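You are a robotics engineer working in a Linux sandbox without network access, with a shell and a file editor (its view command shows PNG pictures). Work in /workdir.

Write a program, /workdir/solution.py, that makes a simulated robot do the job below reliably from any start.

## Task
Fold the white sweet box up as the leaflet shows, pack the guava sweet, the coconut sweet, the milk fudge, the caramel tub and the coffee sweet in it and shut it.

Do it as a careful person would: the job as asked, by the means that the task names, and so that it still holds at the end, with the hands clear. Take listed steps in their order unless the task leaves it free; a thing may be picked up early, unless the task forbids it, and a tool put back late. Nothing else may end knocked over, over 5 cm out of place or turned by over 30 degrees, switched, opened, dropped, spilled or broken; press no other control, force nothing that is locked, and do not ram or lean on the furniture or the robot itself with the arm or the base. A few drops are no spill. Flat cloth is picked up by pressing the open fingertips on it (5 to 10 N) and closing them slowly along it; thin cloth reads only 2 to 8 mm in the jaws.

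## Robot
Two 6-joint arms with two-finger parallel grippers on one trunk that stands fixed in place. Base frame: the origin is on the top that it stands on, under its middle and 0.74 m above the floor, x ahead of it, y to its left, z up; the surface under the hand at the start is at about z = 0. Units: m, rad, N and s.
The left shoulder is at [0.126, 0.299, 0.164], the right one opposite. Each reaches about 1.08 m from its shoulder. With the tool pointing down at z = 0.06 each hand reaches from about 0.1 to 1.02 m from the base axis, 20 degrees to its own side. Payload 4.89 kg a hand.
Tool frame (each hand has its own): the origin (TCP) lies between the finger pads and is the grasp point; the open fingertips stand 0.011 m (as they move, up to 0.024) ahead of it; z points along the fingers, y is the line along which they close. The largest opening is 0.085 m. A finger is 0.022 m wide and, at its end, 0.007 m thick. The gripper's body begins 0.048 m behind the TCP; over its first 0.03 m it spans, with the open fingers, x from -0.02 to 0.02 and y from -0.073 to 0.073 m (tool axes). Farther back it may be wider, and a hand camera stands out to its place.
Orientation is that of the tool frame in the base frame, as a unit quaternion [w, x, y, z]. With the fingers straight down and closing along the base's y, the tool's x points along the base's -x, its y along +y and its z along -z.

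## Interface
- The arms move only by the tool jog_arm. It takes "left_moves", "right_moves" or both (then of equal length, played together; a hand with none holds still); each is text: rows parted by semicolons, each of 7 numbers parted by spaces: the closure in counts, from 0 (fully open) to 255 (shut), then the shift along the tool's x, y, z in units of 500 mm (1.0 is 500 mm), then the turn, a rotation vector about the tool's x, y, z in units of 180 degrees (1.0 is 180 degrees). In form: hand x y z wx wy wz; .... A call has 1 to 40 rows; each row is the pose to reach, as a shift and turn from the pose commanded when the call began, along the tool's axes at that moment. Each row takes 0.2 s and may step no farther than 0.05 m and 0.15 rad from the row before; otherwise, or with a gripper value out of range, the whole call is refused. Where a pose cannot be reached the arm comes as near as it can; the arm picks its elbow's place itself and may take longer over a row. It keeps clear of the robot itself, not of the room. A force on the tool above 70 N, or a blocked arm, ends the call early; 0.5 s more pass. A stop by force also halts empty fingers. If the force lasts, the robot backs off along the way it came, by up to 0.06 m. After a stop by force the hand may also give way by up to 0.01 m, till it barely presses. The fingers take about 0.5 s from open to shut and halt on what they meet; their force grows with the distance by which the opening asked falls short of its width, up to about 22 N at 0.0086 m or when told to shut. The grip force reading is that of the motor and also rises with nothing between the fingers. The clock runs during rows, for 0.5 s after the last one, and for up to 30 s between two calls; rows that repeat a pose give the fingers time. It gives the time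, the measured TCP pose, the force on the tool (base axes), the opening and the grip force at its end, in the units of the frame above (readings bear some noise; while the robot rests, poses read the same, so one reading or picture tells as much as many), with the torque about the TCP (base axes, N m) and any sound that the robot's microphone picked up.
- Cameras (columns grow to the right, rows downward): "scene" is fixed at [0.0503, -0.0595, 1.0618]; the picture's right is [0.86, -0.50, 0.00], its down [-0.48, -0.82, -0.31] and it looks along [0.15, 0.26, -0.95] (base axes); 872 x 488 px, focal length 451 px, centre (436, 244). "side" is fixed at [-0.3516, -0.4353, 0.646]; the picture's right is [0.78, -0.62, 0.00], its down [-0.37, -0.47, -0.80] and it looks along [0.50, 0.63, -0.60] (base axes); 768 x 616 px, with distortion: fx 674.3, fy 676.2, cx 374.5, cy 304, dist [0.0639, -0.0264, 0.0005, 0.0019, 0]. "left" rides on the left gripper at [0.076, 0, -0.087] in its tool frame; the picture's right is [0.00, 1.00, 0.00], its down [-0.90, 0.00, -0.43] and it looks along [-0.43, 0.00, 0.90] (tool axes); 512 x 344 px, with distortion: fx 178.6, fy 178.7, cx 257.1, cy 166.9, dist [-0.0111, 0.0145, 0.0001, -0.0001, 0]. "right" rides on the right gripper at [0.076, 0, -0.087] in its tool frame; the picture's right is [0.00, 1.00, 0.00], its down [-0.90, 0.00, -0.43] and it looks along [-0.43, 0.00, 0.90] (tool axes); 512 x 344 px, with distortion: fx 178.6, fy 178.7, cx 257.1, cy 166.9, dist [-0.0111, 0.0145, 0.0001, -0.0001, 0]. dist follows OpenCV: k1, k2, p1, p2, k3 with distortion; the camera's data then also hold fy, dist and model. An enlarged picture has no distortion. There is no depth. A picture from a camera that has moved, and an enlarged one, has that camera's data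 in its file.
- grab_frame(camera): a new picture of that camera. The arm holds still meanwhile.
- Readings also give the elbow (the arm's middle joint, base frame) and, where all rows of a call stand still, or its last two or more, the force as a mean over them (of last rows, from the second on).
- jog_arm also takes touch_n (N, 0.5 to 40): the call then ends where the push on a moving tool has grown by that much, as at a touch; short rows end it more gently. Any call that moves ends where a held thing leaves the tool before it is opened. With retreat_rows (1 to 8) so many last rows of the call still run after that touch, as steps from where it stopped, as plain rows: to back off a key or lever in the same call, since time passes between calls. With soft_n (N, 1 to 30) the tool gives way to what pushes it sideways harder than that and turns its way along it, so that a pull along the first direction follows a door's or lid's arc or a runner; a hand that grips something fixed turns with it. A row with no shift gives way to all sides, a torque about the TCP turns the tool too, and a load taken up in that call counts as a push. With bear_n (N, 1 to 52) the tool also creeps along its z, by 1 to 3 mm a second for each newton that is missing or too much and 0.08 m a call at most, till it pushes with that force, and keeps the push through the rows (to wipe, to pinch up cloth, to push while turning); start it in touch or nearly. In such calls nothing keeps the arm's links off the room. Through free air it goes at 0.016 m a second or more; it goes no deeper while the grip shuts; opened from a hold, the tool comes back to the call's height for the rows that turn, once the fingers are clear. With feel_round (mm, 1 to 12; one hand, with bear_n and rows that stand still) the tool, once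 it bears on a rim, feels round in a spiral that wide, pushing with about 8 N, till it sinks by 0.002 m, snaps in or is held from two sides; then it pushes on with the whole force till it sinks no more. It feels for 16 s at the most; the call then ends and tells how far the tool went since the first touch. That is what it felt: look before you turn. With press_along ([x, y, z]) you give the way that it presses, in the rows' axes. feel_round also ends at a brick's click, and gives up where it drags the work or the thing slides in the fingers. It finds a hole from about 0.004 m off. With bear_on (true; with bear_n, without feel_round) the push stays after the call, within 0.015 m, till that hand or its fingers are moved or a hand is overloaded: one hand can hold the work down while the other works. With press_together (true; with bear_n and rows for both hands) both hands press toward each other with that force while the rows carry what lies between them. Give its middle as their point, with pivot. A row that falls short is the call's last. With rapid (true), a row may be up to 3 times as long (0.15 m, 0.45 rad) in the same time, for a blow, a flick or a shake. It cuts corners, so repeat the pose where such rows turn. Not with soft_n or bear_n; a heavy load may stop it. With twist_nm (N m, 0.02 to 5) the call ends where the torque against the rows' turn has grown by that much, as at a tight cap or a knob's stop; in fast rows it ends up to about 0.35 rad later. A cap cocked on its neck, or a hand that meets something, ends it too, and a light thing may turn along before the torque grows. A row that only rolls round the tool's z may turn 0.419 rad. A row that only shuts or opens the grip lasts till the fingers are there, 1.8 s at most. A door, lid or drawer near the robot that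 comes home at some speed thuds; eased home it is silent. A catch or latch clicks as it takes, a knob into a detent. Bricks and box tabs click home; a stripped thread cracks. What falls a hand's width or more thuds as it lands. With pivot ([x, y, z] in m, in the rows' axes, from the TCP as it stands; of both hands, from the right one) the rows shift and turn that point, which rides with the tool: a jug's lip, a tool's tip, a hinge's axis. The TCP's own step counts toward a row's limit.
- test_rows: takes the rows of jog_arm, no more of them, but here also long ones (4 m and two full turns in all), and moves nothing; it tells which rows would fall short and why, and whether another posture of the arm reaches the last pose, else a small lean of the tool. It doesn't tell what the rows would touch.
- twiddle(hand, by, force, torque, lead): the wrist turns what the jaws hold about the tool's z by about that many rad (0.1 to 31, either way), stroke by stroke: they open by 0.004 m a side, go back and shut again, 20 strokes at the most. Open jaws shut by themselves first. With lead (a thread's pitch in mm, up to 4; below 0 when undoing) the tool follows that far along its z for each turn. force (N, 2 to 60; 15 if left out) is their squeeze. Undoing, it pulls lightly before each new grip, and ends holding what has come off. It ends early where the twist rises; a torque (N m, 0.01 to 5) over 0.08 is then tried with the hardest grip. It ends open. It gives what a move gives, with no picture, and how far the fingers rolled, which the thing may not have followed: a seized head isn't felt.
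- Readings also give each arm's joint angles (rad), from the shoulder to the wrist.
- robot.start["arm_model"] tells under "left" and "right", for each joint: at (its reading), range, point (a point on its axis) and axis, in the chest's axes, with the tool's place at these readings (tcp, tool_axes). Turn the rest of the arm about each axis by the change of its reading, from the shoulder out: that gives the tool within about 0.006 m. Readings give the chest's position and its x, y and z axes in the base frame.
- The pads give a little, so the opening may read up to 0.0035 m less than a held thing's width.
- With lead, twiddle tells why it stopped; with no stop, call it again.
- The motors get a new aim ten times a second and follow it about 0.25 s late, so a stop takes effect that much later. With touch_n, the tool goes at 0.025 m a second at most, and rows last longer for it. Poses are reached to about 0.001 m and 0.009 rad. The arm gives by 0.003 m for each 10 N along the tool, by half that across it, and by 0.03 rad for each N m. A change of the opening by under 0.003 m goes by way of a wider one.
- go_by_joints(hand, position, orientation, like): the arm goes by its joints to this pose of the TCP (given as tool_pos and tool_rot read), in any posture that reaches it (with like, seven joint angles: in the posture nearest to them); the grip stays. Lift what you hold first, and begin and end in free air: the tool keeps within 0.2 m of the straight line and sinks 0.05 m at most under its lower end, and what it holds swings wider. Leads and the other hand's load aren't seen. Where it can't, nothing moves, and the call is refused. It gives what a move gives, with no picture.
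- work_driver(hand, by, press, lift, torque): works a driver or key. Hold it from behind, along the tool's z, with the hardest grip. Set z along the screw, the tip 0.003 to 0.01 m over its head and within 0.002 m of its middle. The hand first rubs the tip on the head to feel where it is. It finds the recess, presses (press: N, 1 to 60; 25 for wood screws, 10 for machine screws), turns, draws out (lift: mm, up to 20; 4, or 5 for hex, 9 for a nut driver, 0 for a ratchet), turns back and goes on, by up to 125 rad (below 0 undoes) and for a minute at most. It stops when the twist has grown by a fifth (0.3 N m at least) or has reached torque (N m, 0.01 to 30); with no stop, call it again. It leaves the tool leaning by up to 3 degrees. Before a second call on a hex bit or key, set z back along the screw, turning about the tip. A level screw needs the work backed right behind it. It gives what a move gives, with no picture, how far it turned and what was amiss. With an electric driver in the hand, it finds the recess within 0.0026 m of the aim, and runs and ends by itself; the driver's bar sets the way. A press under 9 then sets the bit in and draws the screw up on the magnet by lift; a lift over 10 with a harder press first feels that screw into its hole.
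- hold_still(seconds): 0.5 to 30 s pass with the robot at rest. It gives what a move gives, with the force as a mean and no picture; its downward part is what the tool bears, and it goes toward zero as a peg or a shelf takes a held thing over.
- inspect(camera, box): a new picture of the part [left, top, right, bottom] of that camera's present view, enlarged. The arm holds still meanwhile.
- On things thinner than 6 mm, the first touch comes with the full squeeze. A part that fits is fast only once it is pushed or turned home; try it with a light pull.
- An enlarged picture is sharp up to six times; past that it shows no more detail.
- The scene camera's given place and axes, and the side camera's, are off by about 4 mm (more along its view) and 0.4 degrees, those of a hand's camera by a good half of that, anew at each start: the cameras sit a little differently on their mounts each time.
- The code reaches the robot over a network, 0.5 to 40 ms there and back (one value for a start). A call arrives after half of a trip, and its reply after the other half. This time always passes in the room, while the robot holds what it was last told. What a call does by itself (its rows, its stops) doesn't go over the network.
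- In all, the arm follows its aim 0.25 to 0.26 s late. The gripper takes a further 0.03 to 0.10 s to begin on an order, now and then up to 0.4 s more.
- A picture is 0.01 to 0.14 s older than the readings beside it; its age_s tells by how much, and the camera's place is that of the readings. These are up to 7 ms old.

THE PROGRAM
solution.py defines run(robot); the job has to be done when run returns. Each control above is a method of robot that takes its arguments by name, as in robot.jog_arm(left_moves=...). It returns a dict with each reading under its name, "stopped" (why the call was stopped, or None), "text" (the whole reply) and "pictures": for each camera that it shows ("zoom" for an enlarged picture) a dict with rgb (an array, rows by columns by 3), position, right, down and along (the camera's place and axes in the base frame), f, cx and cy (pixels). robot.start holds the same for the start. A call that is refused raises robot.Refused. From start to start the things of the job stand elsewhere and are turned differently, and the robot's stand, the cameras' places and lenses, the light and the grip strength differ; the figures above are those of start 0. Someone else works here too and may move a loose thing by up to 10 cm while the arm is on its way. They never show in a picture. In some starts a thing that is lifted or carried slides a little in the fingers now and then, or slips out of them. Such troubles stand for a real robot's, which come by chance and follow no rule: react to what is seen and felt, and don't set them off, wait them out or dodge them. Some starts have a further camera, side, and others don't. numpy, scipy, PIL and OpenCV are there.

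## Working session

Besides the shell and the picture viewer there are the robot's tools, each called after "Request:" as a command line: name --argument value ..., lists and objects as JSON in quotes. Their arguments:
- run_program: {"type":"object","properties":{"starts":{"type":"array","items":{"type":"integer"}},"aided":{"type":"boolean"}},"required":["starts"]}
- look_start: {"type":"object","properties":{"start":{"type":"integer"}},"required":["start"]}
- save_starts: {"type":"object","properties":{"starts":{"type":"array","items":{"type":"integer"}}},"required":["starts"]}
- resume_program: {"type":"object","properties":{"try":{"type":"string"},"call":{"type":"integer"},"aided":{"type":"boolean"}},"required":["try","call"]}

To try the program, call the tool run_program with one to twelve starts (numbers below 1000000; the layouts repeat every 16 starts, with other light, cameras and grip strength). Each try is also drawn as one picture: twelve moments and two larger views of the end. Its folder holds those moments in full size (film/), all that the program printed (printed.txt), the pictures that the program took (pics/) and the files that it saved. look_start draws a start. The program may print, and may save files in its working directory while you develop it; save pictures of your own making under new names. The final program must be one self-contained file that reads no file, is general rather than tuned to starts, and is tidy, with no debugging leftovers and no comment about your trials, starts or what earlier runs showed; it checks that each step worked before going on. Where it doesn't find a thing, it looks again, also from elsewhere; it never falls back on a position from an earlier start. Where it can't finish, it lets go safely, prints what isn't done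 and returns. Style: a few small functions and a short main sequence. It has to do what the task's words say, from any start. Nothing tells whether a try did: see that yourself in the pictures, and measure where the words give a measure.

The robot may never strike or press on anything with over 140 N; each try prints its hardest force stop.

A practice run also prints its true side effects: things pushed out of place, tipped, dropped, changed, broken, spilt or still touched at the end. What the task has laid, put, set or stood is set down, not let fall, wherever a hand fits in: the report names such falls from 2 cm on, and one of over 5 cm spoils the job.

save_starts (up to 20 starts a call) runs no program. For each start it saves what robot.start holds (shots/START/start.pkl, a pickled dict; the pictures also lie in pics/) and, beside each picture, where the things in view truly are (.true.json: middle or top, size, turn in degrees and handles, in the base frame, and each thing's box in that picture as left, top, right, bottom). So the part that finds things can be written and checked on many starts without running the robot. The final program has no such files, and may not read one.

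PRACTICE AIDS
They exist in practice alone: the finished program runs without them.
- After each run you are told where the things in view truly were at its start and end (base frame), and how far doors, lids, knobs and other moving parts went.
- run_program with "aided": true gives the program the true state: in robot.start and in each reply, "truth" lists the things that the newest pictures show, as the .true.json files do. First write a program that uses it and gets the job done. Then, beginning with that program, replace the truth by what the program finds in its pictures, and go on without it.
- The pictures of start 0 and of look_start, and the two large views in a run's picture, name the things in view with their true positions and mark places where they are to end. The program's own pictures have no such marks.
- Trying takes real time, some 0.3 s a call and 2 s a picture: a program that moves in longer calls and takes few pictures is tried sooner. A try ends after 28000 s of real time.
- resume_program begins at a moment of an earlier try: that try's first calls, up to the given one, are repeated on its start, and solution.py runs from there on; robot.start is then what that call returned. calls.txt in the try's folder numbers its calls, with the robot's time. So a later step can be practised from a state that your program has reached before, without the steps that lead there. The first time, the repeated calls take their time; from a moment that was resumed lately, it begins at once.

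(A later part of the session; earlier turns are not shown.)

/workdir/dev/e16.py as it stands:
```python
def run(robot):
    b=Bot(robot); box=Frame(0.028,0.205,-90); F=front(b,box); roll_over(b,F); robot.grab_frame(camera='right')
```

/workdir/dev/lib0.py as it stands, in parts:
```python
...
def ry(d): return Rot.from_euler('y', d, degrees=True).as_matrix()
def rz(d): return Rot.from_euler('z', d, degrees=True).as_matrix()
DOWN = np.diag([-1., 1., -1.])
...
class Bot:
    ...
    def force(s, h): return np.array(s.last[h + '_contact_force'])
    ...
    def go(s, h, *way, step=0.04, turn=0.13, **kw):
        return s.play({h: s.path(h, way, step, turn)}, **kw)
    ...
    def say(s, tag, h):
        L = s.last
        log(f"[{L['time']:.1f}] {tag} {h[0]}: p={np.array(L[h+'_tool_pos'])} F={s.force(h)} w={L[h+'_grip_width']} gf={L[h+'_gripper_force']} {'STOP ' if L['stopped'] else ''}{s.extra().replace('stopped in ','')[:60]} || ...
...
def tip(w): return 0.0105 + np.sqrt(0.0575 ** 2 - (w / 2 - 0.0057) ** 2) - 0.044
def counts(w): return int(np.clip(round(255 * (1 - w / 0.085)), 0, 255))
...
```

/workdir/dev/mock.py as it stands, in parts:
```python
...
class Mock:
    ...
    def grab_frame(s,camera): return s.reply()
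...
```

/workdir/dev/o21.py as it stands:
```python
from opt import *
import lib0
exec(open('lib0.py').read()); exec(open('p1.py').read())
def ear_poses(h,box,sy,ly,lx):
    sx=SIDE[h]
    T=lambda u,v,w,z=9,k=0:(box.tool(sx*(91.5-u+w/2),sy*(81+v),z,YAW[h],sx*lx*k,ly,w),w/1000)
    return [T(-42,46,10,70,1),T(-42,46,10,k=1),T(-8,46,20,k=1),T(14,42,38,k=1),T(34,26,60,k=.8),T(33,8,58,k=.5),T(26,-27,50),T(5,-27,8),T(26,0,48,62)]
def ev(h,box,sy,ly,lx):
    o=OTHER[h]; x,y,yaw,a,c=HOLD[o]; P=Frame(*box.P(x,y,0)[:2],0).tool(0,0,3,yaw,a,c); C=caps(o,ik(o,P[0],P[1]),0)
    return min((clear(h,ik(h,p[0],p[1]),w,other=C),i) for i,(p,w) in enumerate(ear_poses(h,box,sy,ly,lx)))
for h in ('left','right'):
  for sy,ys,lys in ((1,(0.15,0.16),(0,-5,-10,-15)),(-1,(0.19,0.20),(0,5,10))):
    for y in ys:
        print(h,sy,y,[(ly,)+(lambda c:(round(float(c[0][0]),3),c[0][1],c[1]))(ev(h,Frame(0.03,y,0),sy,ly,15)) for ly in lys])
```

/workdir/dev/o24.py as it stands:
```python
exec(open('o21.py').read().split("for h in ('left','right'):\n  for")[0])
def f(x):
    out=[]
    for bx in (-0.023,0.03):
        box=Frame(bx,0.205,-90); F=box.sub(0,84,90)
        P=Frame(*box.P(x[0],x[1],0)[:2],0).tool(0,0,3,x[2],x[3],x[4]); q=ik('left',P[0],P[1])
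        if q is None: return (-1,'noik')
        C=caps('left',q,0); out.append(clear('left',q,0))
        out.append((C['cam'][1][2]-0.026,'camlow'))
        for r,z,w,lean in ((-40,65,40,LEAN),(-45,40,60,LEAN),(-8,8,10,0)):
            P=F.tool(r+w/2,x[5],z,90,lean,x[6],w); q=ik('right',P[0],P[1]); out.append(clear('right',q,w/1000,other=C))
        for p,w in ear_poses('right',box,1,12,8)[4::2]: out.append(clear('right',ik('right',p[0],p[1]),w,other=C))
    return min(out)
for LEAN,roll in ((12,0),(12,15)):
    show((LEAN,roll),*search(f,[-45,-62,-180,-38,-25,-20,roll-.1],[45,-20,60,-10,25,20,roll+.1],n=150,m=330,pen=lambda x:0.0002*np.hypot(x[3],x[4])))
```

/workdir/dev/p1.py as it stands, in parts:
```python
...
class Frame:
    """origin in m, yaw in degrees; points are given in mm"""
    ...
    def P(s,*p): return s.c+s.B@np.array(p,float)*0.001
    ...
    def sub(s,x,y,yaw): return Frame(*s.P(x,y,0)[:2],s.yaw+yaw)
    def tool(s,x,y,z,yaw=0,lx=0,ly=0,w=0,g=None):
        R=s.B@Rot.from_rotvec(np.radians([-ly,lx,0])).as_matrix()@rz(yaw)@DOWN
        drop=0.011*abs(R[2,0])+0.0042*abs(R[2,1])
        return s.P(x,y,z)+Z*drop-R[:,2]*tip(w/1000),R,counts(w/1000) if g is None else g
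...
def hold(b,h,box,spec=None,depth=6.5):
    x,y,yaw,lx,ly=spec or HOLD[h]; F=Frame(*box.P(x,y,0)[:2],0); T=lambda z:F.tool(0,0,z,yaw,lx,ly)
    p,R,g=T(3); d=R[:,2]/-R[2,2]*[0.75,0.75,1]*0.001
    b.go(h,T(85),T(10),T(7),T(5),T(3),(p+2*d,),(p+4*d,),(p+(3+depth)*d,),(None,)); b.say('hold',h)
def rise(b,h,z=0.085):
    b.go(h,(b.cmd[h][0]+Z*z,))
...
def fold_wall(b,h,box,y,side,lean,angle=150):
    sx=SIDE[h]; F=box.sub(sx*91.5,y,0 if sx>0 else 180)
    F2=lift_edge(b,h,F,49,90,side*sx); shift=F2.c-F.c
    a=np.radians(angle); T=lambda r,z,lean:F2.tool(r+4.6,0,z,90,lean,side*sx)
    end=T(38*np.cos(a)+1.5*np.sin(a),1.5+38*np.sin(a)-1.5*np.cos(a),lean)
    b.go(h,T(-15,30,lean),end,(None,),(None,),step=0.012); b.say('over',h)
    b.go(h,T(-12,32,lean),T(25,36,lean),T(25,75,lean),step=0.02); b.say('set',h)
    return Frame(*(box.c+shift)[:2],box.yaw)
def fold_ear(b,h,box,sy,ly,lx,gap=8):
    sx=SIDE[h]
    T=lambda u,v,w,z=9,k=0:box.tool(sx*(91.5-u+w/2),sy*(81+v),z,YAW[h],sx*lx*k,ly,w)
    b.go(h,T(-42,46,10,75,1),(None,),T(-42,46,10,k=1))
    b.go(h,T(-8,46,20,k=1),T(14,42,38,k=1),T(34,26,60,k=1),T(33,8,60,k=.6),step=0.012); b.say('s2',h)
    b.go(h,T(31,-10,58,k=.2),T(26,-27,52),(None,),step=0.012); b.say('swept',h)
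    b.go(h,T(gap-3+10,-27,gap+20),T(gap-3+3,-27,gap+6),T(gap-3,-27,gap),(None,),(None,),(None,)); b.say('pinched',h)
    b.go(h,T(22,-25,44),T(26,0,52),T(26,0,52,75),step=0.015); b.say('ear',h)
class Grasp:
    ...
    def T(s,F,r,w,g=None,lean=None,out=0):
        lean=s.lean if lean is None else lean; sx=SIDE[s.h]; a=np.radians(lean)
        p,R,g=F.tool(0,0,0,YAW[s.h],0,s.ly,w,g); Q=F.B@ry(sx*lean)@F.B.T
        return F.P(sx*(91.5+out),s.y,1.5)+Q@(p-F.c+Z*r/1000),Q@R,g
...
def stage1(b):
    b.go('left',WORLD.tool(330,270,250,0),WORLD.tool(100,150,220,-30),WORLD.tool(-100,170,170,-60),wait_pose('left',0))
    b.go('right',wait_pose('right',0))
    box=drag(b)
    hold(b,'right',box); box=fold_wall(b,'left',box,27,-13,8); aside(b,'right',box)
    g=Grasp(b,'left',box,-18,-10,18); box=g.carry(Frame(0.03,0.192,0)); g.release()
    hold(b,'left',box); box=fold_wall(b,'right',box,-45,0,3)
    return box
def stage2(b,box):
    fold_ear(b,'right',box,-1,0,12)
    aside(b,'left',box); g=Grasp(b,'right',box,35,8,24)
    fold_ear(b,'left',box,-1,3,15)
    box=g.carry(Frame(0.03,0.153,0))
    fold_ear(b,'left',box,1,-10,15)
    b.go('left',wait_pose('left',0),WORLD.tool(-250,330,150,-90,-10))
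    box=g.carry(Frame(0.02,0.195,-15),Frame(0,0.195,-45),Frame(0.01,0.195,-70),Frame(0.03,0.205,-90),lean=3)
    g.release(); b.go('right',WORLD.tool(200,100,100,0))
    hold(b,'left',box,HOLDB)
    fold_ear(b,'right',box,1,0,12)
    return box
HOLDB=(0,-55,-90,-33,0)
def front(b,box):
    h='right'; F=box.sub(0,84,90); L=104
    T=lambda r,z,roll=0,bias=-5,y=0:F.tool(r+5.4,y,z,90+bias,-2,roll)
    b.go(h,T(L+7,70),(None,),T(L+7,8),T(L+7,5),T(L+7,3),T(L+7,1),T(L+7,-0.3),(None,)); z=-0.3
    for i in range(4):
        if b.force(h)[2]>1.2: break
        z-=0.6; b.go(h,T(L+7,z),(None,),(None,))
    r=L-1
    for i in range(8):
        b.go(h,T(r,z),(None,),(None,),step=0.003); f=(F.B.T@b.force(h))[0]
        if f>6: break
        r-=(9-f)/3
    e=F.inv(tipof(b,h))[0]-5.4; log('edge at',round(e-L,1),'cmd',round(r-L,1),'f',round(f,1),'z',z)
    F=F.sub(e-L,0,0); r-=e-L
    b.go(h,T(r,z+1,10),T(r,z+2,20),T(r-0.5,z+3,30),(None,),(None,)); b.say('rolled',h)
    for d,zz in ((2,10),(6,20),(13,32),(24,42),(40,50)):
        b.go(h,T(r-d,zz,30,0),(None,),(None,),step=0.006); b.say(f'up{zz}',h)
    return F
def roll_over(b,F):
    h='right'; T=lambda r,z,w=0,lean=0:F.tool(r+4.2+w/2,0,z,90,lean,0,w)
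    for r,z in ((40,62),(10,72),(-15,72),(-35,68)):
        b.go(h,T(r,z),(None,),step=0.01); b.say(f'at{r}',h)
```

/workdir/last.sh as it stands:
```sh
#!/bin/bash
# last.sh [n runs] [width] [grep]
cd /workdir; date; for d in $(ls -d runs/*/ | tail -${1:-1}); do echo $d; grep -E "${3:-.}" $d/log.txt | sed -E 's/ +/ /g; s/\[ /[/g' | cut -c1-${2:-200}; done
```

```bash
cd /workdir/dev; sed -i 's/\[-45,-62,-180,-38,-25,-20,roll-.1\],\[45,-20,60,-10,25,20,roll+.1\]/[-12,-66,Y-15,-42,-8,-20,roll-.1],[12,-20,Y+15,-10,8,20,roll+.1]/; s/for LEAN,roll in ((12,0),(12,15)):/for LEAN,roll,Y in ((12,0,-90),(12,0,90),(18,15,-90),(18,-15,-90)):/; s/n=150,m=330/n=60,m=180/' o24.py; python3 o24.py
```

```text
(12, 0) [-11, -66, -86, -35, 1, -11, 0] 0.043 palm/bracket
(12, 0) [9, -66, 92, -37, 0, 20, 0] 0.043 palm/bracket
(18, 15) [-6, -66, -85, -38, -1, -8, 15] 0.043 palm/bracket
(18, -15) [4, -61, -81, -29, 5, 8, -15] 0.043 palm/bracket
```

```bash
cd /workdir/dev; python3 - <<'EOF'
p='/workdir/dev/p1.py'; s=open(p).read()
a=s.index("def roll_over(")
s=s[:a]+'''def roll_over(b,F):
    h='right'; T=lambda r,z,w=0,lean=0,g=None:F.tool(r+w/2,0,z,90,lean,0,w,g)
    for r,z,w,lean in ((44,62,0,0),(14,72,0,5),(-11,76,0,10),(-28,73,0,16),(-40,64,30,16),(-44,53,52,12),(-40,35,46,6),(-27,20,31,2),(-15,14,18,0)):
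        b.go(h,T(r,z,w,lean),(None,),step=0.01); b.say(f'at{r}',h)
    b.go(h,T(-7.5,13,9,0,255),(None,),(None,),(None,)); b.say('squeeze',h)
    b.go(h,T(-18,13,30),(None,),(None,),(None,)); b.say('open',h)
    b.go(h,T(-18,75,30),T(40,120,30)); b.say('up',h)
'''
open(p,'w').write(s)
EOF
cat lib0.py p1.py e16.py > ../solution.py; python3 mock.py 024_start12:128.5
```

```text
TIGHT 22 (0.026, 'w3/w1(o)', 'right', 2, ((0.082), (0.204), (0.1))) ['run:254', 'roll_over:249', 'go:61']
TIGHT 23 (0.026, 'w3/w1(o)', 'right', 0, ((0.075), (0.204), (0.099))) ['run:254', 'roll_over:249', 'go:61']
TIGHT 24 (0.032, 'w3/w1(o)', 'right', 0, ((0.071), (0.204), (0.088))) ['run:254', 'roll_over:249', 'go:61']
TIGHT 25 (0.029, 'w3/w1(o)', 'right', 1, ((0.075), (0.204), (0.074))) ['run:254', 'roll_over:249', 'go:61']
TIGHT 26 (0.015, 'w3/w1(o)', 'right', 1, ((0.074), (0.205), (0.057))) ['run:254', 'roll_over:249', 'go:61']
TIGHT 27 (0.007, 'w3/w1(o)', 'right', 1, ((0.079), (0.205), (0.043))) ['run:254', 'roll_over:249', 'go:61']
TIGHT 28 (0.005, 'w3/w1(o)', 'right', 0, ((0.083), (0.205), (0.038))) ['run:254', 'roll_over:249', 'go:61']
TIGHT 29 (0.007, 'w3/w1(o)', 'right', 0, ((0.086), (0.205), (0.037))) ['run:254', 'roll_over:250', 'go:61']
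TIGHT 30 (0.007, 'w3/w1(o)', 'right', 0, ((0.086), (0.205), (0.036))) ['run:254', 'roll_over:251', 'go:61']
TIGHT 31 (0.007, 'w3/w1(o)', 'right', 0, ((0.086), (0.204), (0.067))) ['run:254', 'roll_over:252', 'go:61']
start 024_start12:128.5 time 42 calls 31
```

Request:
resume_program --try "024_start12" --call 60 --aided true

```text
start 12: the program ran to its end; ended at 162 s after 23 calls; force stops 1, the hardest at 70 N; side effects: sweet box is still touched; picture: runs/025_start12/film.png
truly, at the start (base frame, m): white sweet box middle [0.085, 0.176, 0.002], turned -179.0 degrees; guava sweet middle [0.299, 0.297, 0.018], turned -86.0 degrees; white sweet box inside top [0.085, 0.175, 0.003], turned -179.0 degrees; coconut sweet middle [0.299, 0.207, 0.018], turned -90.0 degrees; milk fudge middle [0.298, 0.117, 0.018], turned -96.0 degrees; caramel tub middle [0.298, 0.027, 0.018], turned -90.0 degrees; coffee sweet middle [0.298, -0.063, 0.018], turned -87.0 degrees; sweet box leaflet middle [0.513, 0.045, 0.133], turned -73.0 degrees; yellow face cloth middle [0.356, 0.613, 0.02], its own corners [[0.258, 0.627, 0.003], [0.335, 0.555, 0.003], [0.529, 0.632, 0.003], [0.325, 0.723, 0.005]], 34% lying open; sweets board middle [0.298, 0.117, 0.005], turned -90.0 degrees; white sweet box left front ear middle [0.2, 0.288, 0.002], turned to -0.0 degrees (shut 90.0, open 0.0); white sweet box left back ear middle [0.203, 0.07, 0.002], turned to 0.0 degrees (shut 90.0, open 0.0); white sweet box left lid wing middle [0.195, -0.037, 0.002], turned to 0.0 degrees (shut 90.0, open 0.0)
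truly, at the end (base frame, m): white sweet box middle [0.026, 0.205, 0.001], turned 90.0 degrees; guava sweet middle [0.299, 0.297, 0.018], turned -86.0 degrees; white sweet box inside top [0.025, 0.205, 0.003], turned 90.0 degrees; coconut sweet middle [0.299, 0.207, 0.018], turned -90.0 degrees; milk fudge middle [0.298, 0.117, 0.018], turned -96.0 degrees; caramel tub middle [0.298, 0.027, 0.018], turned -90.0 degrees; coffee sweet middle [0.298, -0.063, 0.018], turned -87.0 degrees; white sweet box back wall middle [-0.082, 0.205, 0.002], turned to 0.3 degrees (shut 90.0, open 0.0); white sweet box left back ear middle [-0.054, 0.129, 0.035], turned to 88.9 degrees (shut 90.0, open 0.0); white sweet box right back ear middle [-0.053, 0.278, 0.033], turned to 93.1 degrees (shut 90.0, open 0.0); white sweet box left side middle [0.027, 0.104, 0.024], turned to 67.5 degrees (shut 90.0, open 0.0); white sweet box right side middle [0.026, 0.305, 0.025], turned to 71.3 degrees (shut 90.0, open 0.0); white sweet box inner wall middle [0.183, 0.206, 0.023], turned to -0.4 degrees (shut 90.0, open 0.0); white sweet box wall top middle [0.162, 0.206, 0.005], turned to 40.4 degrees (shut 90.0, open 0.0); white sweet box left front ear middle [0.106, 0.132, 0.035], turned to 93.2 degrees (shut 90.0, open 0.0); white sweet box right front ear middle [0.106, 0.278, 0.034], turned to 92.0 degrees (shut 90.0, open 0.0)
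truly, parts that move: white sweet box left front ear turns from 90 (shut) to 0 (open) degrees: -0 at the start, -12.9 to 172 on the way, 93.2 at the end; white sweet box left back ear turns from 90 (shut) to 0 (open) degrees: 0 at the start, -11.5 to 169.9 on the way, 88.9 at the end; white sweet box left lid wing turns from 90 (shut) to 0 (open) degrees: 0 at the start, 0 to 0.1 on the way, 0.1 at the end; white sweet box right side turns from 90 (shut) to 0 (open) degrees: 0 at the start, 0 to 140 on the way, 71.3 at the end; white sweet box right front ear turns from 90 (shut) to 0 (open) degrees: -0 at the start, -10.5 to 172 on the way, 92 at the end; white sweet box right back ear turns from 90 (shut) to 0 (open) degrees: 0 at the start, -10.5 to 172 on the way, 93.1 at the end; white sweet box front wall turns from 90 (shut) to 0 (open) degrees: -0 at the start, -0 to 12.2 on the way, 1.5 at the end; white sweet box wall top turns from 90 (shut) to 0 (open) degrees: -0 at the start, -0 to 81.9 on the way, 40.4 at the end
```

```bash
cd /workdir; ./last.sh 1 220 | sed -E 's/[lr]be=[0-9]+;? ?//g'
```

```text
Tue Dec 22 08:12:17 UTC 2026
runs/025_start12/
restored /workdir/runs/024_start12/states.txt
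edge at -2.4 cmd -5.1 f 7.3 z -0.3
[139.1] rolled r: p=[0.2168 0.2153 0.029 ] F=[7.9 -1.1 1. ] w=0.0 gf=31.4 || BOX [26, 205, 1] 90 t0; iw=2; wt=2; fw=1; ls=68; rs=71; rfe=92
[140.4] up10 r: p=[0.2164 0.2159 0.0367] F=[9.2 -1.8 1.6] w=0.0 gf=31.1 || BOX [26, 205, 1] 90 t0; iw=3; wt=4; fw=4; ls=68; rs=71; rfe=92
[141.8] up20 r: p=[0.213 0.2162 0.047 ] F=[11.9 -2.4 3.3] w=0.0 gf=31.2 || BOX [26, 205, 1] 90 t0; iw=8; wt=9; fw=5; ls=68; rs=71; rfe=92
[143.3] up32 r: p=[0.2046 0.2163 0.0605] F=[9.9 -2.2 3.8] w=0.0 gf=30.6 || BOX [26, 205, 1] 90 t0; iw=15; wt=24; fw=3; ls=68; rs=71; rfe=92
[144.8] up42 r: p=[0.1931 0.2164 0.0687] F=[6.2 -1.5 3.4] w=0.0 gf=31.5 || BOX [26, 205, 1] 90 t0; iw=15; wt=44; rfe=92; ls=68; rs=71
[146.4] up50 r: p=[0.1771 0.2165 0.0765] F=[3.1 -1. 2. ] w=0.0 gf=31.9 || BOX [26, 205, 1] 90 t0; iw=13; wt=62; fw=4; rfe=92; ls=68; lfe=93
[148.2] at44 r: p=[0.1535 0.205 0.0852] F=[2.7 1.1 -0.1] w=0.0 gf=31.4 || BOX [26, 205, 1] 90 t0; iw=10; wt=82; fw=12; lfe=93; rfe=92; ls=68
[149.5] at14 r: p=[0.1245 0.2055 0.096 ] F=[0.5 0.1 -0.3] w=0.0 gf=31.7 || BOX [26, 205, 1] 90 t0; fw=2; lfe=93; rfe=92; wt=40; ls=68
[150.8] at-11 r: p=[0.1018 0.2049 0.1002] F=[-0.5 -0.4 -0.5] w=0.0 gf=31.5 || BOX [26, 205, 1] 90 t0; lfe=93; rfe=92; fw=2; wt=40; ls=68
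[152.0] at-28 r: p=[0.0885 0.2054 0.0972] F=[-0.1 0.1 1.4] w=0.0 gf=31.5 || BOX [26, 205, 1] 90 t0; rfe=92; lfe=93; fw=2; ls=68; wt=40; rs=71
[152.9] at-40 r: p=[0.091 0.2044 0.0878] F=[0.3 0.2 0.9] w=0.0301 gf=0.1 || BOX [26, 205, 1] 90 t0; lfe=93; rfe=92; fw=2; wt=40; ls=68
[154.1] at-44 r: p=[0.0952 0.2032 0.0748] F=[0.9 0. -0.4] w=0.052 gf=0.1 || BOX [26, 205, 1] 90 t0; lfe=93; fw=2; rfe=92; wt=40; ls=68
[155.2] at-40 r: p=[0.0937 0.2046 0.0585] F=[-0.8 -0.3 0.6] w=0.046 gf=0.1 || BOX [26, 205, 1] 90 t0; fw=2; lfe=93; rfe=92; wt=40; ls=68
[156.4] at-27 r: p=[0.0987 0.2035 0.044 ] F=[0.6 -0.2 -0.4] w=0.0307 gf=0.1 || BOX [26, 205, 1] 90 t0; fw=2; lfe=93; wt=40; rfe=92; ls=68
[157.3] at-15 r: p=[0.1043 0.2042 0.0385] F=[0.2 -0.9 0. ] w=0.018 gf=0.0 || BOX [26, 205, 1] 90 t0; fw=2; wt=40; lfe=93; rfe=92; ls=68
[158.7] squeeze r: p=[0.1065 0.2043 0.0377] F=[-0.2 -0.7 0.7] w=0.0001 gf=31.4 || BOX [26, 205, 1] 90 t0; fw=2; wt=40; lfe=93; rfe=92; ls=68
[160.2] open r: p=[0.1065 0.2046 0.0368] F=[0.2 -0.9 -0.2] w=0.03 gf=0.0 || BOX [26, 205, 1] 90 t0; fw=2; wt=40; lfe=93; rfe=92; ls=68
[161.6] up r: p=[0.1634 0.2054 0.1442] F=[-0.3 -0.1 0.5] w=0.03 gf=0.1 || BOX [26, 205, 1] 90 t0; ls=68; rs=71; wt=40; lfe=93; rfe=92
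```

```bash
cd /workdir; cat > dev/stops.py <<'EOF'
import json,sys,glob
for d in sorted(glob.glob(f'/workdir/runs/{sys.argv[1]}*')):
    S=[json.loads(l) for l in open(d+'/states.txt')]
    for i,s in enumerate(S):
        if s['stopped']:
            print(d)
            for t in S[max(i-1,0):i+2]: print(' ',t['time'],(t['stopped'] or '')[:60],'L',t['left_contact_force'],t['left_tool_pos'],'R',t['right_contact_force'],t['right_tool_pos'])
EOF
python3 dev/stops.py 025; python3 dev/stops.py 024; cat runs/025_start12/printed.txt | head; tail -25 runs/025_start12/calls.txt | head -8
```

```text
/workdir/runs/024_start12
  73.5  L [-6.6, 4.0, 30.1] [-0.0131, 0.2031, 0.0283] R [-0.4, -0.4, -0.3] [0.122, 0.1374, 0.0292]
  74.5 stopped in row 2 (left hand): the force on the tool passed i L [-0.7, -1.5, 3.8] [-0.0133, 0.2027, 0.0291] R [0.4, -0.3, 0.3] [0.1214, 0.138, 0.0311]
  76.6  L [-0.4, -0.4, 3.5] [-0.0133, 0.2024, 0.029] R [0.1, -0.7, 0.1] [0.121, 0.1108, 0.0948]
59 126.3 s jog_arm
60 128.5 s jog_arm
61 133.1 s jog_arm
62 134.6 s jog_arm
63 135.8 s jog_arm
64 136.9 s jog_arm
65 139.1 s jog_arm
66 140.4 s jog_arm
```

```bash
cd /workdir/dev; python3 - <<'EOF'
p='/workdir/dev/p1.py'; s=open(p).read()
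s=s.replace("HOLDB=(0,-55,-90,-33,0)","HOLDB=(-10,-66,-88,-37,0)").replace("F=box.sub(0,84,90); L=104","F=box.sub(12,84,90); L=104")
a=s.index("    for d,zz in"); e=s.index("def roll_over(")
s=s[:a]+'''    for ts in ((8,12,16),(20,25,30),(36,42,48),(54,60,66)):
        way=[]
        for t in ts:
            a=np.radians(t); c=a+np.radians(min(t,22))
            way.append(T(r-L+51*np.cos(a)+53*np.cos(c)+1.5*np.sin(c),z+51*np.sin(a)+53*np.sin(c)-11,30,0))
        b.go(h,*way,(None,),step=0.008); b.say(f'up{t}',h)
    return F
'''+s[e:]
s=s.replace("((44,62,0,0),(14,72,0,5),(-11,76,0,10),","((10,84,0,0),(-11,80,0,10),")
open(p,'w').write(s)
EOF
cat > e16.py <<'EOF'
def run(robot):
    b=Bot(robot); box=Frame(0.028,0.205,-90); rise(b,'left',0.02); hold(b,'left',box,HOLDB); F=front(b,box); roll_over(b,F); robot.grab_frame(camera='right')
EOF
cat lib0.py p1.py e16.py > ../solution.py; python3 mock.py 024_start12:128.5
```

```text
TIGHT 20 (0.026, 'w2/fore(o)', 'right', 5, ((0.115), (0.204), (0.112))) ['run:258', 'front:248', 'go:61']
TIGHT 21 (0.031, 'w2/fore(o)', 'right', 0, ((0.112), (0.202), (0.111))) ['run:258', 'roll_over:253', 'go:61']
TIGHT 27 (0.031, 'w3/w1(o)', 'right', 1, ((0.078), (0.193), (0.043))) ['run:258', 'roll_over:253', 'go:61']
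TIGHT 28 (0.029, 'w3/w1(o)', 'right', 0, ((0.083), (0.193), (0.038))) ['run:258', 'roll_over:253', 'go:61']
TIGHT 29 (0.032, 'w3/w1(o)', 'right', 0, ((0.086), (0.193), (0.037))) ['run:258', 'roll_over:254', 'go:61']
TIGHT 30 (0.032, 'w3/w1(o)', 'right', 0, ((0.086), (0.193), (0.036))) ['run:258', 'roll_over:255', 'go:61']
TIGHT 31 (0.032, 'w3/w1(o)', 'right', 0, ((0.086), (0.192), (0.067))) ['run:258', 'roll_over:256', 'go:61']
start 024_start12:128.5 time 44 calls 31
```

Request:
resume_program --try "024_start12" --call 60 --aided true

```text
start 12: the program ran to its end; ended at 164 s after 23 calls; force stops 3, the hardest at 86 N; side effects: sweet box is still touched; sweet box roll is still touched; sweet box inner is still touched; picture: runs/026_start12/film.png
truly, at the start (base frame, m): white sweet box middle [0.085, 0.176, 0.002], turned -179.0 degrees; guava sweet middle [0.299, 0.297, 0.018], turned -86.0 degrees; white sweet box inside top [0.085, 0.175, 0.003], turned -179.0 degrees; coconut sweet middle [0.299, 0.207, 0.018], turned -90.0 degrees; milk fudge middle [0.298, 0.117, 0.018], turned -96.0 degrees; caramel tub middle [0.298, 0.027, 0.018], turned -90.0 degrees; coffee sweet middle [0.298, -0.063, 0.018], turned -87.0 degrees; sweet box leaflet middle [0.513, 0.045, 0.133], turned -73.0 degrees; yellow face cloth middle [0.356, 0.613, 0.02], its own corners [[0.258, 0.627, 0.003], [0.335, 0.555, 0.003], [0.529, 0.632, 0.003], [0.325, 0.723, 0.005]], 34% lying open; sweets board middle [0.298, 0.117, 0.005], turned -90.0 degrees; white sweet box left front ear middle [0.2, 0.288, 0.002], turned to -0.0 degrees (shut 90.0, open 0.0); white sweet box left back ear middle [0.203, 0.07, 0.002], turned to 0.0 degrees (shut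 90.0, open 0.0); white sweet box left lid wing middle [0.195, -0.037, 0.002], turned to 0.0 degrees (shut 90.0, open 0.0)
truly, at the end (base frame, m): white sweet box middle [0.014, 0.206, 0.002], turned 90.0 degrees; guava sweet middle [0.299, 0.297, 0.018], turned -86.0 degrees; white sweet box inside top [0.013, 0.206, 0.003], turned 90.0 degrees; coconut sweet middle [0.299, 0.207, 0.018], turned -90.0 degrees; milk fudge middle [0.298, 0.117, 0.018], turned -96.0 degrees; caramel tub middle [0.298, 0.027, 0.018], turned -90.0 degrees; coffee sweet middle [0.298, -0.063, 0.018], turned -87.0 degrees; white sweet box inner wall middle [0.095, 0.206, 0.061], turned to 29.5 degrees (shut 90.0, open 0.0); white sweet box wall top middle [0.119, 0.206, 0.048], turned to 62.9 degrees (shut 90.0, open 0.0); white sweet box front wall middle [0.11, 0.206, 0.023], turned to 62.9 degrees (shut 90.0, open 0.0); white sweet box back wall middle [-0.094, 0.206, 0.001], turned to -1.1 degrees (shut 90.0, open 0.0); white sweet box right back ear middle [-0.065, 0.279, 0.033], turned to 92.9 degrees (shut 90.0, open 0.0); white sweet box left front ear middle [0.093, 0.135, 0.034], turned to 93.3 degrees (shut 90.0, open 0.0); white sweet box left back ear middle [-0.067, 0.133, 0.033], turned to 88.6 degrees (shut 90.0, open 0.0); white sweet box right front ear middle [0.095, 0.277, 0.034], turned to 90.0 degrees (shut 90.0, open 0.0); white sweet box right side middle [0.015, 0.305, 0.025], turned to 72.5 degrees (shut 90.0, open 0.0)
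truly, parts that move: white sweet box left front ear turns from 90 (shut) to 0 (open) degrees: -0 at the start, -0 to 126.8 on the way, 93.3 at the end; white sweet box left back ear turns from 90 (shut) to 0 (open) degrees: 0 at the start, 0 to 88.9 on the way, 88.6 at the end; white sweet box left lid wing turns from 90 (shut) to 0 (open) degrees: 0 at the start, 0 to 0 on the way, 0 at the end; white sweet box back wall turns from 90 (shut) to 0 (open) degrees: 0.3 at the start, -1.1 to 0.4 on the way, -1.1 at the end; white sweet box right back ear turns from 90 (shut) to 0 (open) degrees: 93.1 at the start, 92.9 to 93.1 on the way, 92.9 at the end; white sweet box left side turns from 90 (shut) to 0 (open) degrees: 67.5 at the start, 67.5 to 78.1 on the way, 78.1 at the end; white sweet box right side turns from 90 (shut) to 0 (open) degrees: 71.4 at the start, 71.3 to 91.3 on the way, 72.5 at the end; white sweet box front wall turns from 90 (shut) to 0 (open) degrees: 0.2 at the start, 0.1 to 96.4 on the way, 62.9 at the end
```

```bash
cd /workdir; ./last.sh 1 220 | sed -E 's/[lr]be=[0-9]+;? ?//g'
```

```text
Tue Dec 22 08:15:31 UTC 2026
runs/026_start12/
restored /workdir/runs/024_start12/states.txt
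[132.0] hold l: p=[-0.0507 0.215 0.0235] F=[-10. 5.8 32.4] w=0.0 gf=32.1 || BOX [28, 206, 1] 90 t0; lfe=93; ls=68; rs=71; l=-2
edge at -0.5 cmd -3.5 f 7.7 z -0.3
[142.6] rolled r: p=[0.2189 0.2042 0.0295] F=[7. -0.4 0.4] w=0.0 gf=31.4 || BOX [28, 205, 1] 90 t0; iw=2; wt=2; fw=2; rs=71; rfe=92
[144.3] up16 r: p=[0.2112 0.2044 0.0583] F=[8.9 -0.7 2.6] w=0.0 gf=31.6 || BOX [28, 205, 1] 90 t0; iw=12; wt=13; fw=9; rs=71; rfe=92; lfe=93
[146.2] up30 r: p=[0.192 0.2039 0.0816] F=[3.2 1.9 1.6] w=0.0 gf=31.5 || BOX [28, 205, 1] 90 t0; iw=14; wt=34; fw=14; rs=71; lfe=93; rfe=92
[148.2] up48 r: p=[0.1678 0.2058 0.1019] F=[2.2 -1.2 0.6] w=0.0 gf=31.5 || BOX [28, 205, 1] 90 t0; iw=13; wt=40; fw=32; rfe=92; lfe=93; rs=71
[150.2] up66 r: p=[0.1374 0.2062 0.1135] F=[1.8 -1.5 2.4] w=0.0 gf=30.8 || BOX [28, 205, 1] 90 t0; iw=11; wt=39; fw=54; rfe=92; lfe=93; rs=71
[151.9] at10 r: p=[0.1213 0.1929 0.1084] F=[1.2 -0.4 3.2] w=0.0 gf=30.6 || BOX [28, 205, 1] 90 t0; iw=12; wt=52; fw=58; lfe=93; rfe=92; rs=71
[153.1] at-11 r: p=[0.105 0.1937 0.1043] F=[1.3 -1. 2.3] w=0.0 gf=30.9 || BOX [28, 205, 1] 90 t0; iw=10; wt=53; fw=72; lfe=93; rfe=92; rs=71
[154.2] at-28 r: p=[0.0903 0.1942 0.0979] F=[0. -1.1 2.7] w=0.0 gf=31.6 || BOX [28, 205, 1] 90 t0; iw=10; wt=51; fw=86; lfe=104; rfe=102; rs=72
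[155.2] at-40 r: p=[0.0926 0.1924 0.0884] F=[1.8 1. 3.7] w=0.0298 gf=0.6 || BOX [29, 205, 1] 90 t0; iw=10; wt=49; fw=96; lfe=119; rfe=118; rs=73
[156.3] at-44 r: p=[0.0967 0.192 0.078 ] F=[-1.8 0.6 9.2] w=0.0531 gf=3.5 || BOX [29, 205, 1] 90 t0; iw=14; wt=55; fw=96; lfe=125; rfe=124; rs=76
[158.0] at-40 r: p=[0.0938 0.1925 0.0741] F=[-7.5 -9. 38.1] w=0.0501 gf=13.2 || BOX [29, 205, 1] 90 t0; iw=38; wt=43; fw=96; lfe=127; rfe=127; ls=78
[159.0] at-27 r: p=[0.0921 0.1935 0.0796] F=[-1.2 0.1 12.3] w=0.0406 gf=2.6 STOP row 3 (right hand): the force on the tool passed its limit a || BOX [28, 207, 2] 90 t0; iw=38; wt=38; fw=96; lfe=118; rfe=1
[160.3] at-15 r: p=[0.0927 0.1953 0.0834] F=[-2.3 2.1 10. ] w=0.0166 gf=1.9 STOP row 4 (right hand): the force on the tool passed its limit a || BOX [27, 207, 2] 90 t0; iw=38; wt=40; fw=93; lfe=113; rfe=1
[161.3] squeeze r: p=[0.1011 0.1971 0.0797] F=[0.3 -0.9 10.5] w=0.0 gf=29.1 STOP row 3 (right hand): the force on the tool passed its limit a || BOX [27, 207, 2] 90 t0; iw=24; wt=66; fw=86; lfe=107; rfe=1
[162.9] open r: p=[0.1063 0.1957 0.0392] F=[-2.3 5. 12. ] w=0.0387 gf=12.1 || BOX [27, 206, 2] 90 t0; wt=73; fw=84; iw=39; lfe=102; rfe=104; rs=91
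[163.9] up r: p=[0.108 0.1929 0.0721] F=[1.5 -1. 15. ] w=0.0329 gf=1.0 STOP row 3 (right hand): the held thing left the tool; the comman || BOX [14, 206, 2] 90 t0; iw=29; wt=62; fw=65; bw=-1; lfe=93; rfe=
```

```bash
cd /workdir/dev; python3 - <<'EOF'
p='/workdir/dev/p1.py'; s=open(p).read()
s=s.replace("""    end=T(38*np.cos(a)+1.5*np.sin(a),1.5+38*np.sin(a)-1.5*np.cos(a),lean)
    b.go(h,T(-15,30,lean),end,(None,),(None,),step=0.012); b.say('over',h)
""","""    b.go(h,T(-15,33,lean),T(-35,24,lean),T(-41,14,lean),T(-43,9,lean),T(-43,6,lean),(None,),(None,),(None,),step=0.012); b.say('over',h)
""").replace("b.go(h,T(-12,32,lean),T(25,36,lean),T(25,75,lean),step=0.02)","b.go(h,T(-35,24,lean),T(-12,34,lean),T(12,36,lean),T(12,75,lean),step=0.02)")
s=s.replace("b.go(h,T(-42,46,10,75,1),(None,),T(-42,46,10,k=1))\n    b.go(h,T(-8,46,20,k=1),","b.go(h,T(-56,38,8,75,1),(None,),T(-56,38,8,k=1))\n    b.go(h,T(-32,44,8,k=1),T(-8,46,20,k=1),")
s=s.replace("Grasp(b,'left',box,-18,-10,18)","Grasp(b,'left',box,-18,-10,8)").replace("Grasp(b,'right',box,35,8,24)","Grasp(b,'right',box,35,8,20)")
s=s.replace("    fold_ear(b,'right',box,-1,0,12)\n","    b.go('left',(b.cmd['left'][0]-b.cmd['left'][1][:,2]*0.005,)); fold_ear(b,'right',box,-1,0,12)\n")
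s=s.replace("fold_ear(b,'right',box,1,0,12)","fold_ear(b,'right',box,1,10,10)")
a=s.index("def roll_over(")
s=s[:a]+'''def roll_over(b,F):
    h='right'
    def T(r,z,w=0,lean=0,g=None):
        R=F.B@ry(lean)@rz(90)@DOWN
        return F.P(r,0,z)+F.B@ry(lean)@[w/2000,0,0]-R[:,2]*tip(w/1000),R,counts(w/1000) if g is None else g
    b.go(h,T(10,86),T(-11,84,0,8),T(-27,77,0,12),(None,),step=0.01); b.say('up',h)
    b.go(h,*[T(-27,77,w,12-w/10) for w in range(6,49,6)],(None,)); b.say('open',h)
    for r,z,w,lean in ((-33,68.7,48,7),(-36.5,56,48,6),(-35.6,43.4,42,4),(-30.5,32,35,2),(-22.3,23.4,26,0),(-12.6,18.3,15,0)):
        b.go(h,T(r,z,w,lean),(None,),step=0.006); b.say(f'at{r}',h)
        if b.last['stopped'] or b.force(h)[2]>22: return
    b.go(h,T(-7,17,9,0,255),(None,),(None,),(None,)); b.say('squeeze',h)
    b.go(h,T(-18,17,30),(None,),(None,),(None,)); b.say('open',h)
    b.go(h,T(-18,75,30),T(40,120,30)); b.say('up',h)
'''
open(p,'w').write(s)
EOF
cat > e16.py <<'EOF'
def run(robot):
    b=Bot(robot); box=stage1(b); box=stage2(b,box); F=front(b,box); roll_over(b,F); robot.grab_frame(camera='right')
EOF
cat lib0.py p1.py e16.py > ../solution.py; python3 mock.py 12
```

```text
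TIGHT 21 (0.035, 'palm/w3(o)', 'left', 6, ((-0.01), (0.212), (0.035))) ['run:263', 'stage1:210', 'fold_wall:170']
TIGHT 55 (0.035, 'w1/w2(o)', 'left', 1, ((-0.077), (0.139), (0.034))) ['run:263', 'stage2:217', 'fold_ear:179']
TIGHT 56 (0.024, 'w1/w2(o)', 'left', 4, ((-0.078), (0.112), (0.056))) ['run:263', 'stage2:217', 'fold_ear:180']
TIGHT 62 (0.033, 'cam/shoulder', 'left', 3, ((-0.062), (0.23), (0.044))) ['run:263', 'stage2:219', 'fold_ear:180']
TIGHT 90 (0.026, 'w2/fore(o)', 'right', 5, ((0.118), (0.205), (0.112))) ['run:263', 'front:247', 'go:61']
TIGHT 91 (0.031, 'w2/fore(o)', 'right', 0, ((0.115), (0.202), (0.112))) ['run:263', 'roll_over:254', 'go:61']
TIGHT 95 (0.034, 'w3/w1(o)', 'right', 1, ((0.079), (0.193), (0.064))) ['run:263', 'roll_over:257', 'go:61']
TIGHT 96 (0.029, 'w3/w1(o)', 'right', 1, ((0.08), (0.193), (0.054))) ['run:263', 'roll_over:257', 'go:61']
TIGHT 97 (0.026, 'w3/w1(o)', 'right', 1, ((0.083), (0.193), (0.047))) ['run:263', 'roll_over:257', 'go:61']
TIGHT 98 (0.028, 'w3/w1(o)', 'right', 0, ((0.085), (0.193), (0.045))) ['run:263', 'roll_over:257', 'go:61']
TIGHT 99 (0.032, 'w3/w1(o)', 'right', 0, ((0.09), (0.193), (0.041))) ['run:263', 'roll_over:259', 'go:61']
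TIGHT 100 (0.032, 'w3/w1(o)', 'right', 0, ((0.089), (0.193), (0.04))) ['run:263', 'roll_over:260', 'go:61']
TIGHT 101 (0.032, 'w3/w1(o)', 'right', 0, ((0.089), (0.193), (0.069))) ['run:263', 'roll_over:261', 'go:61']
start 12 time 182 calls 101
```

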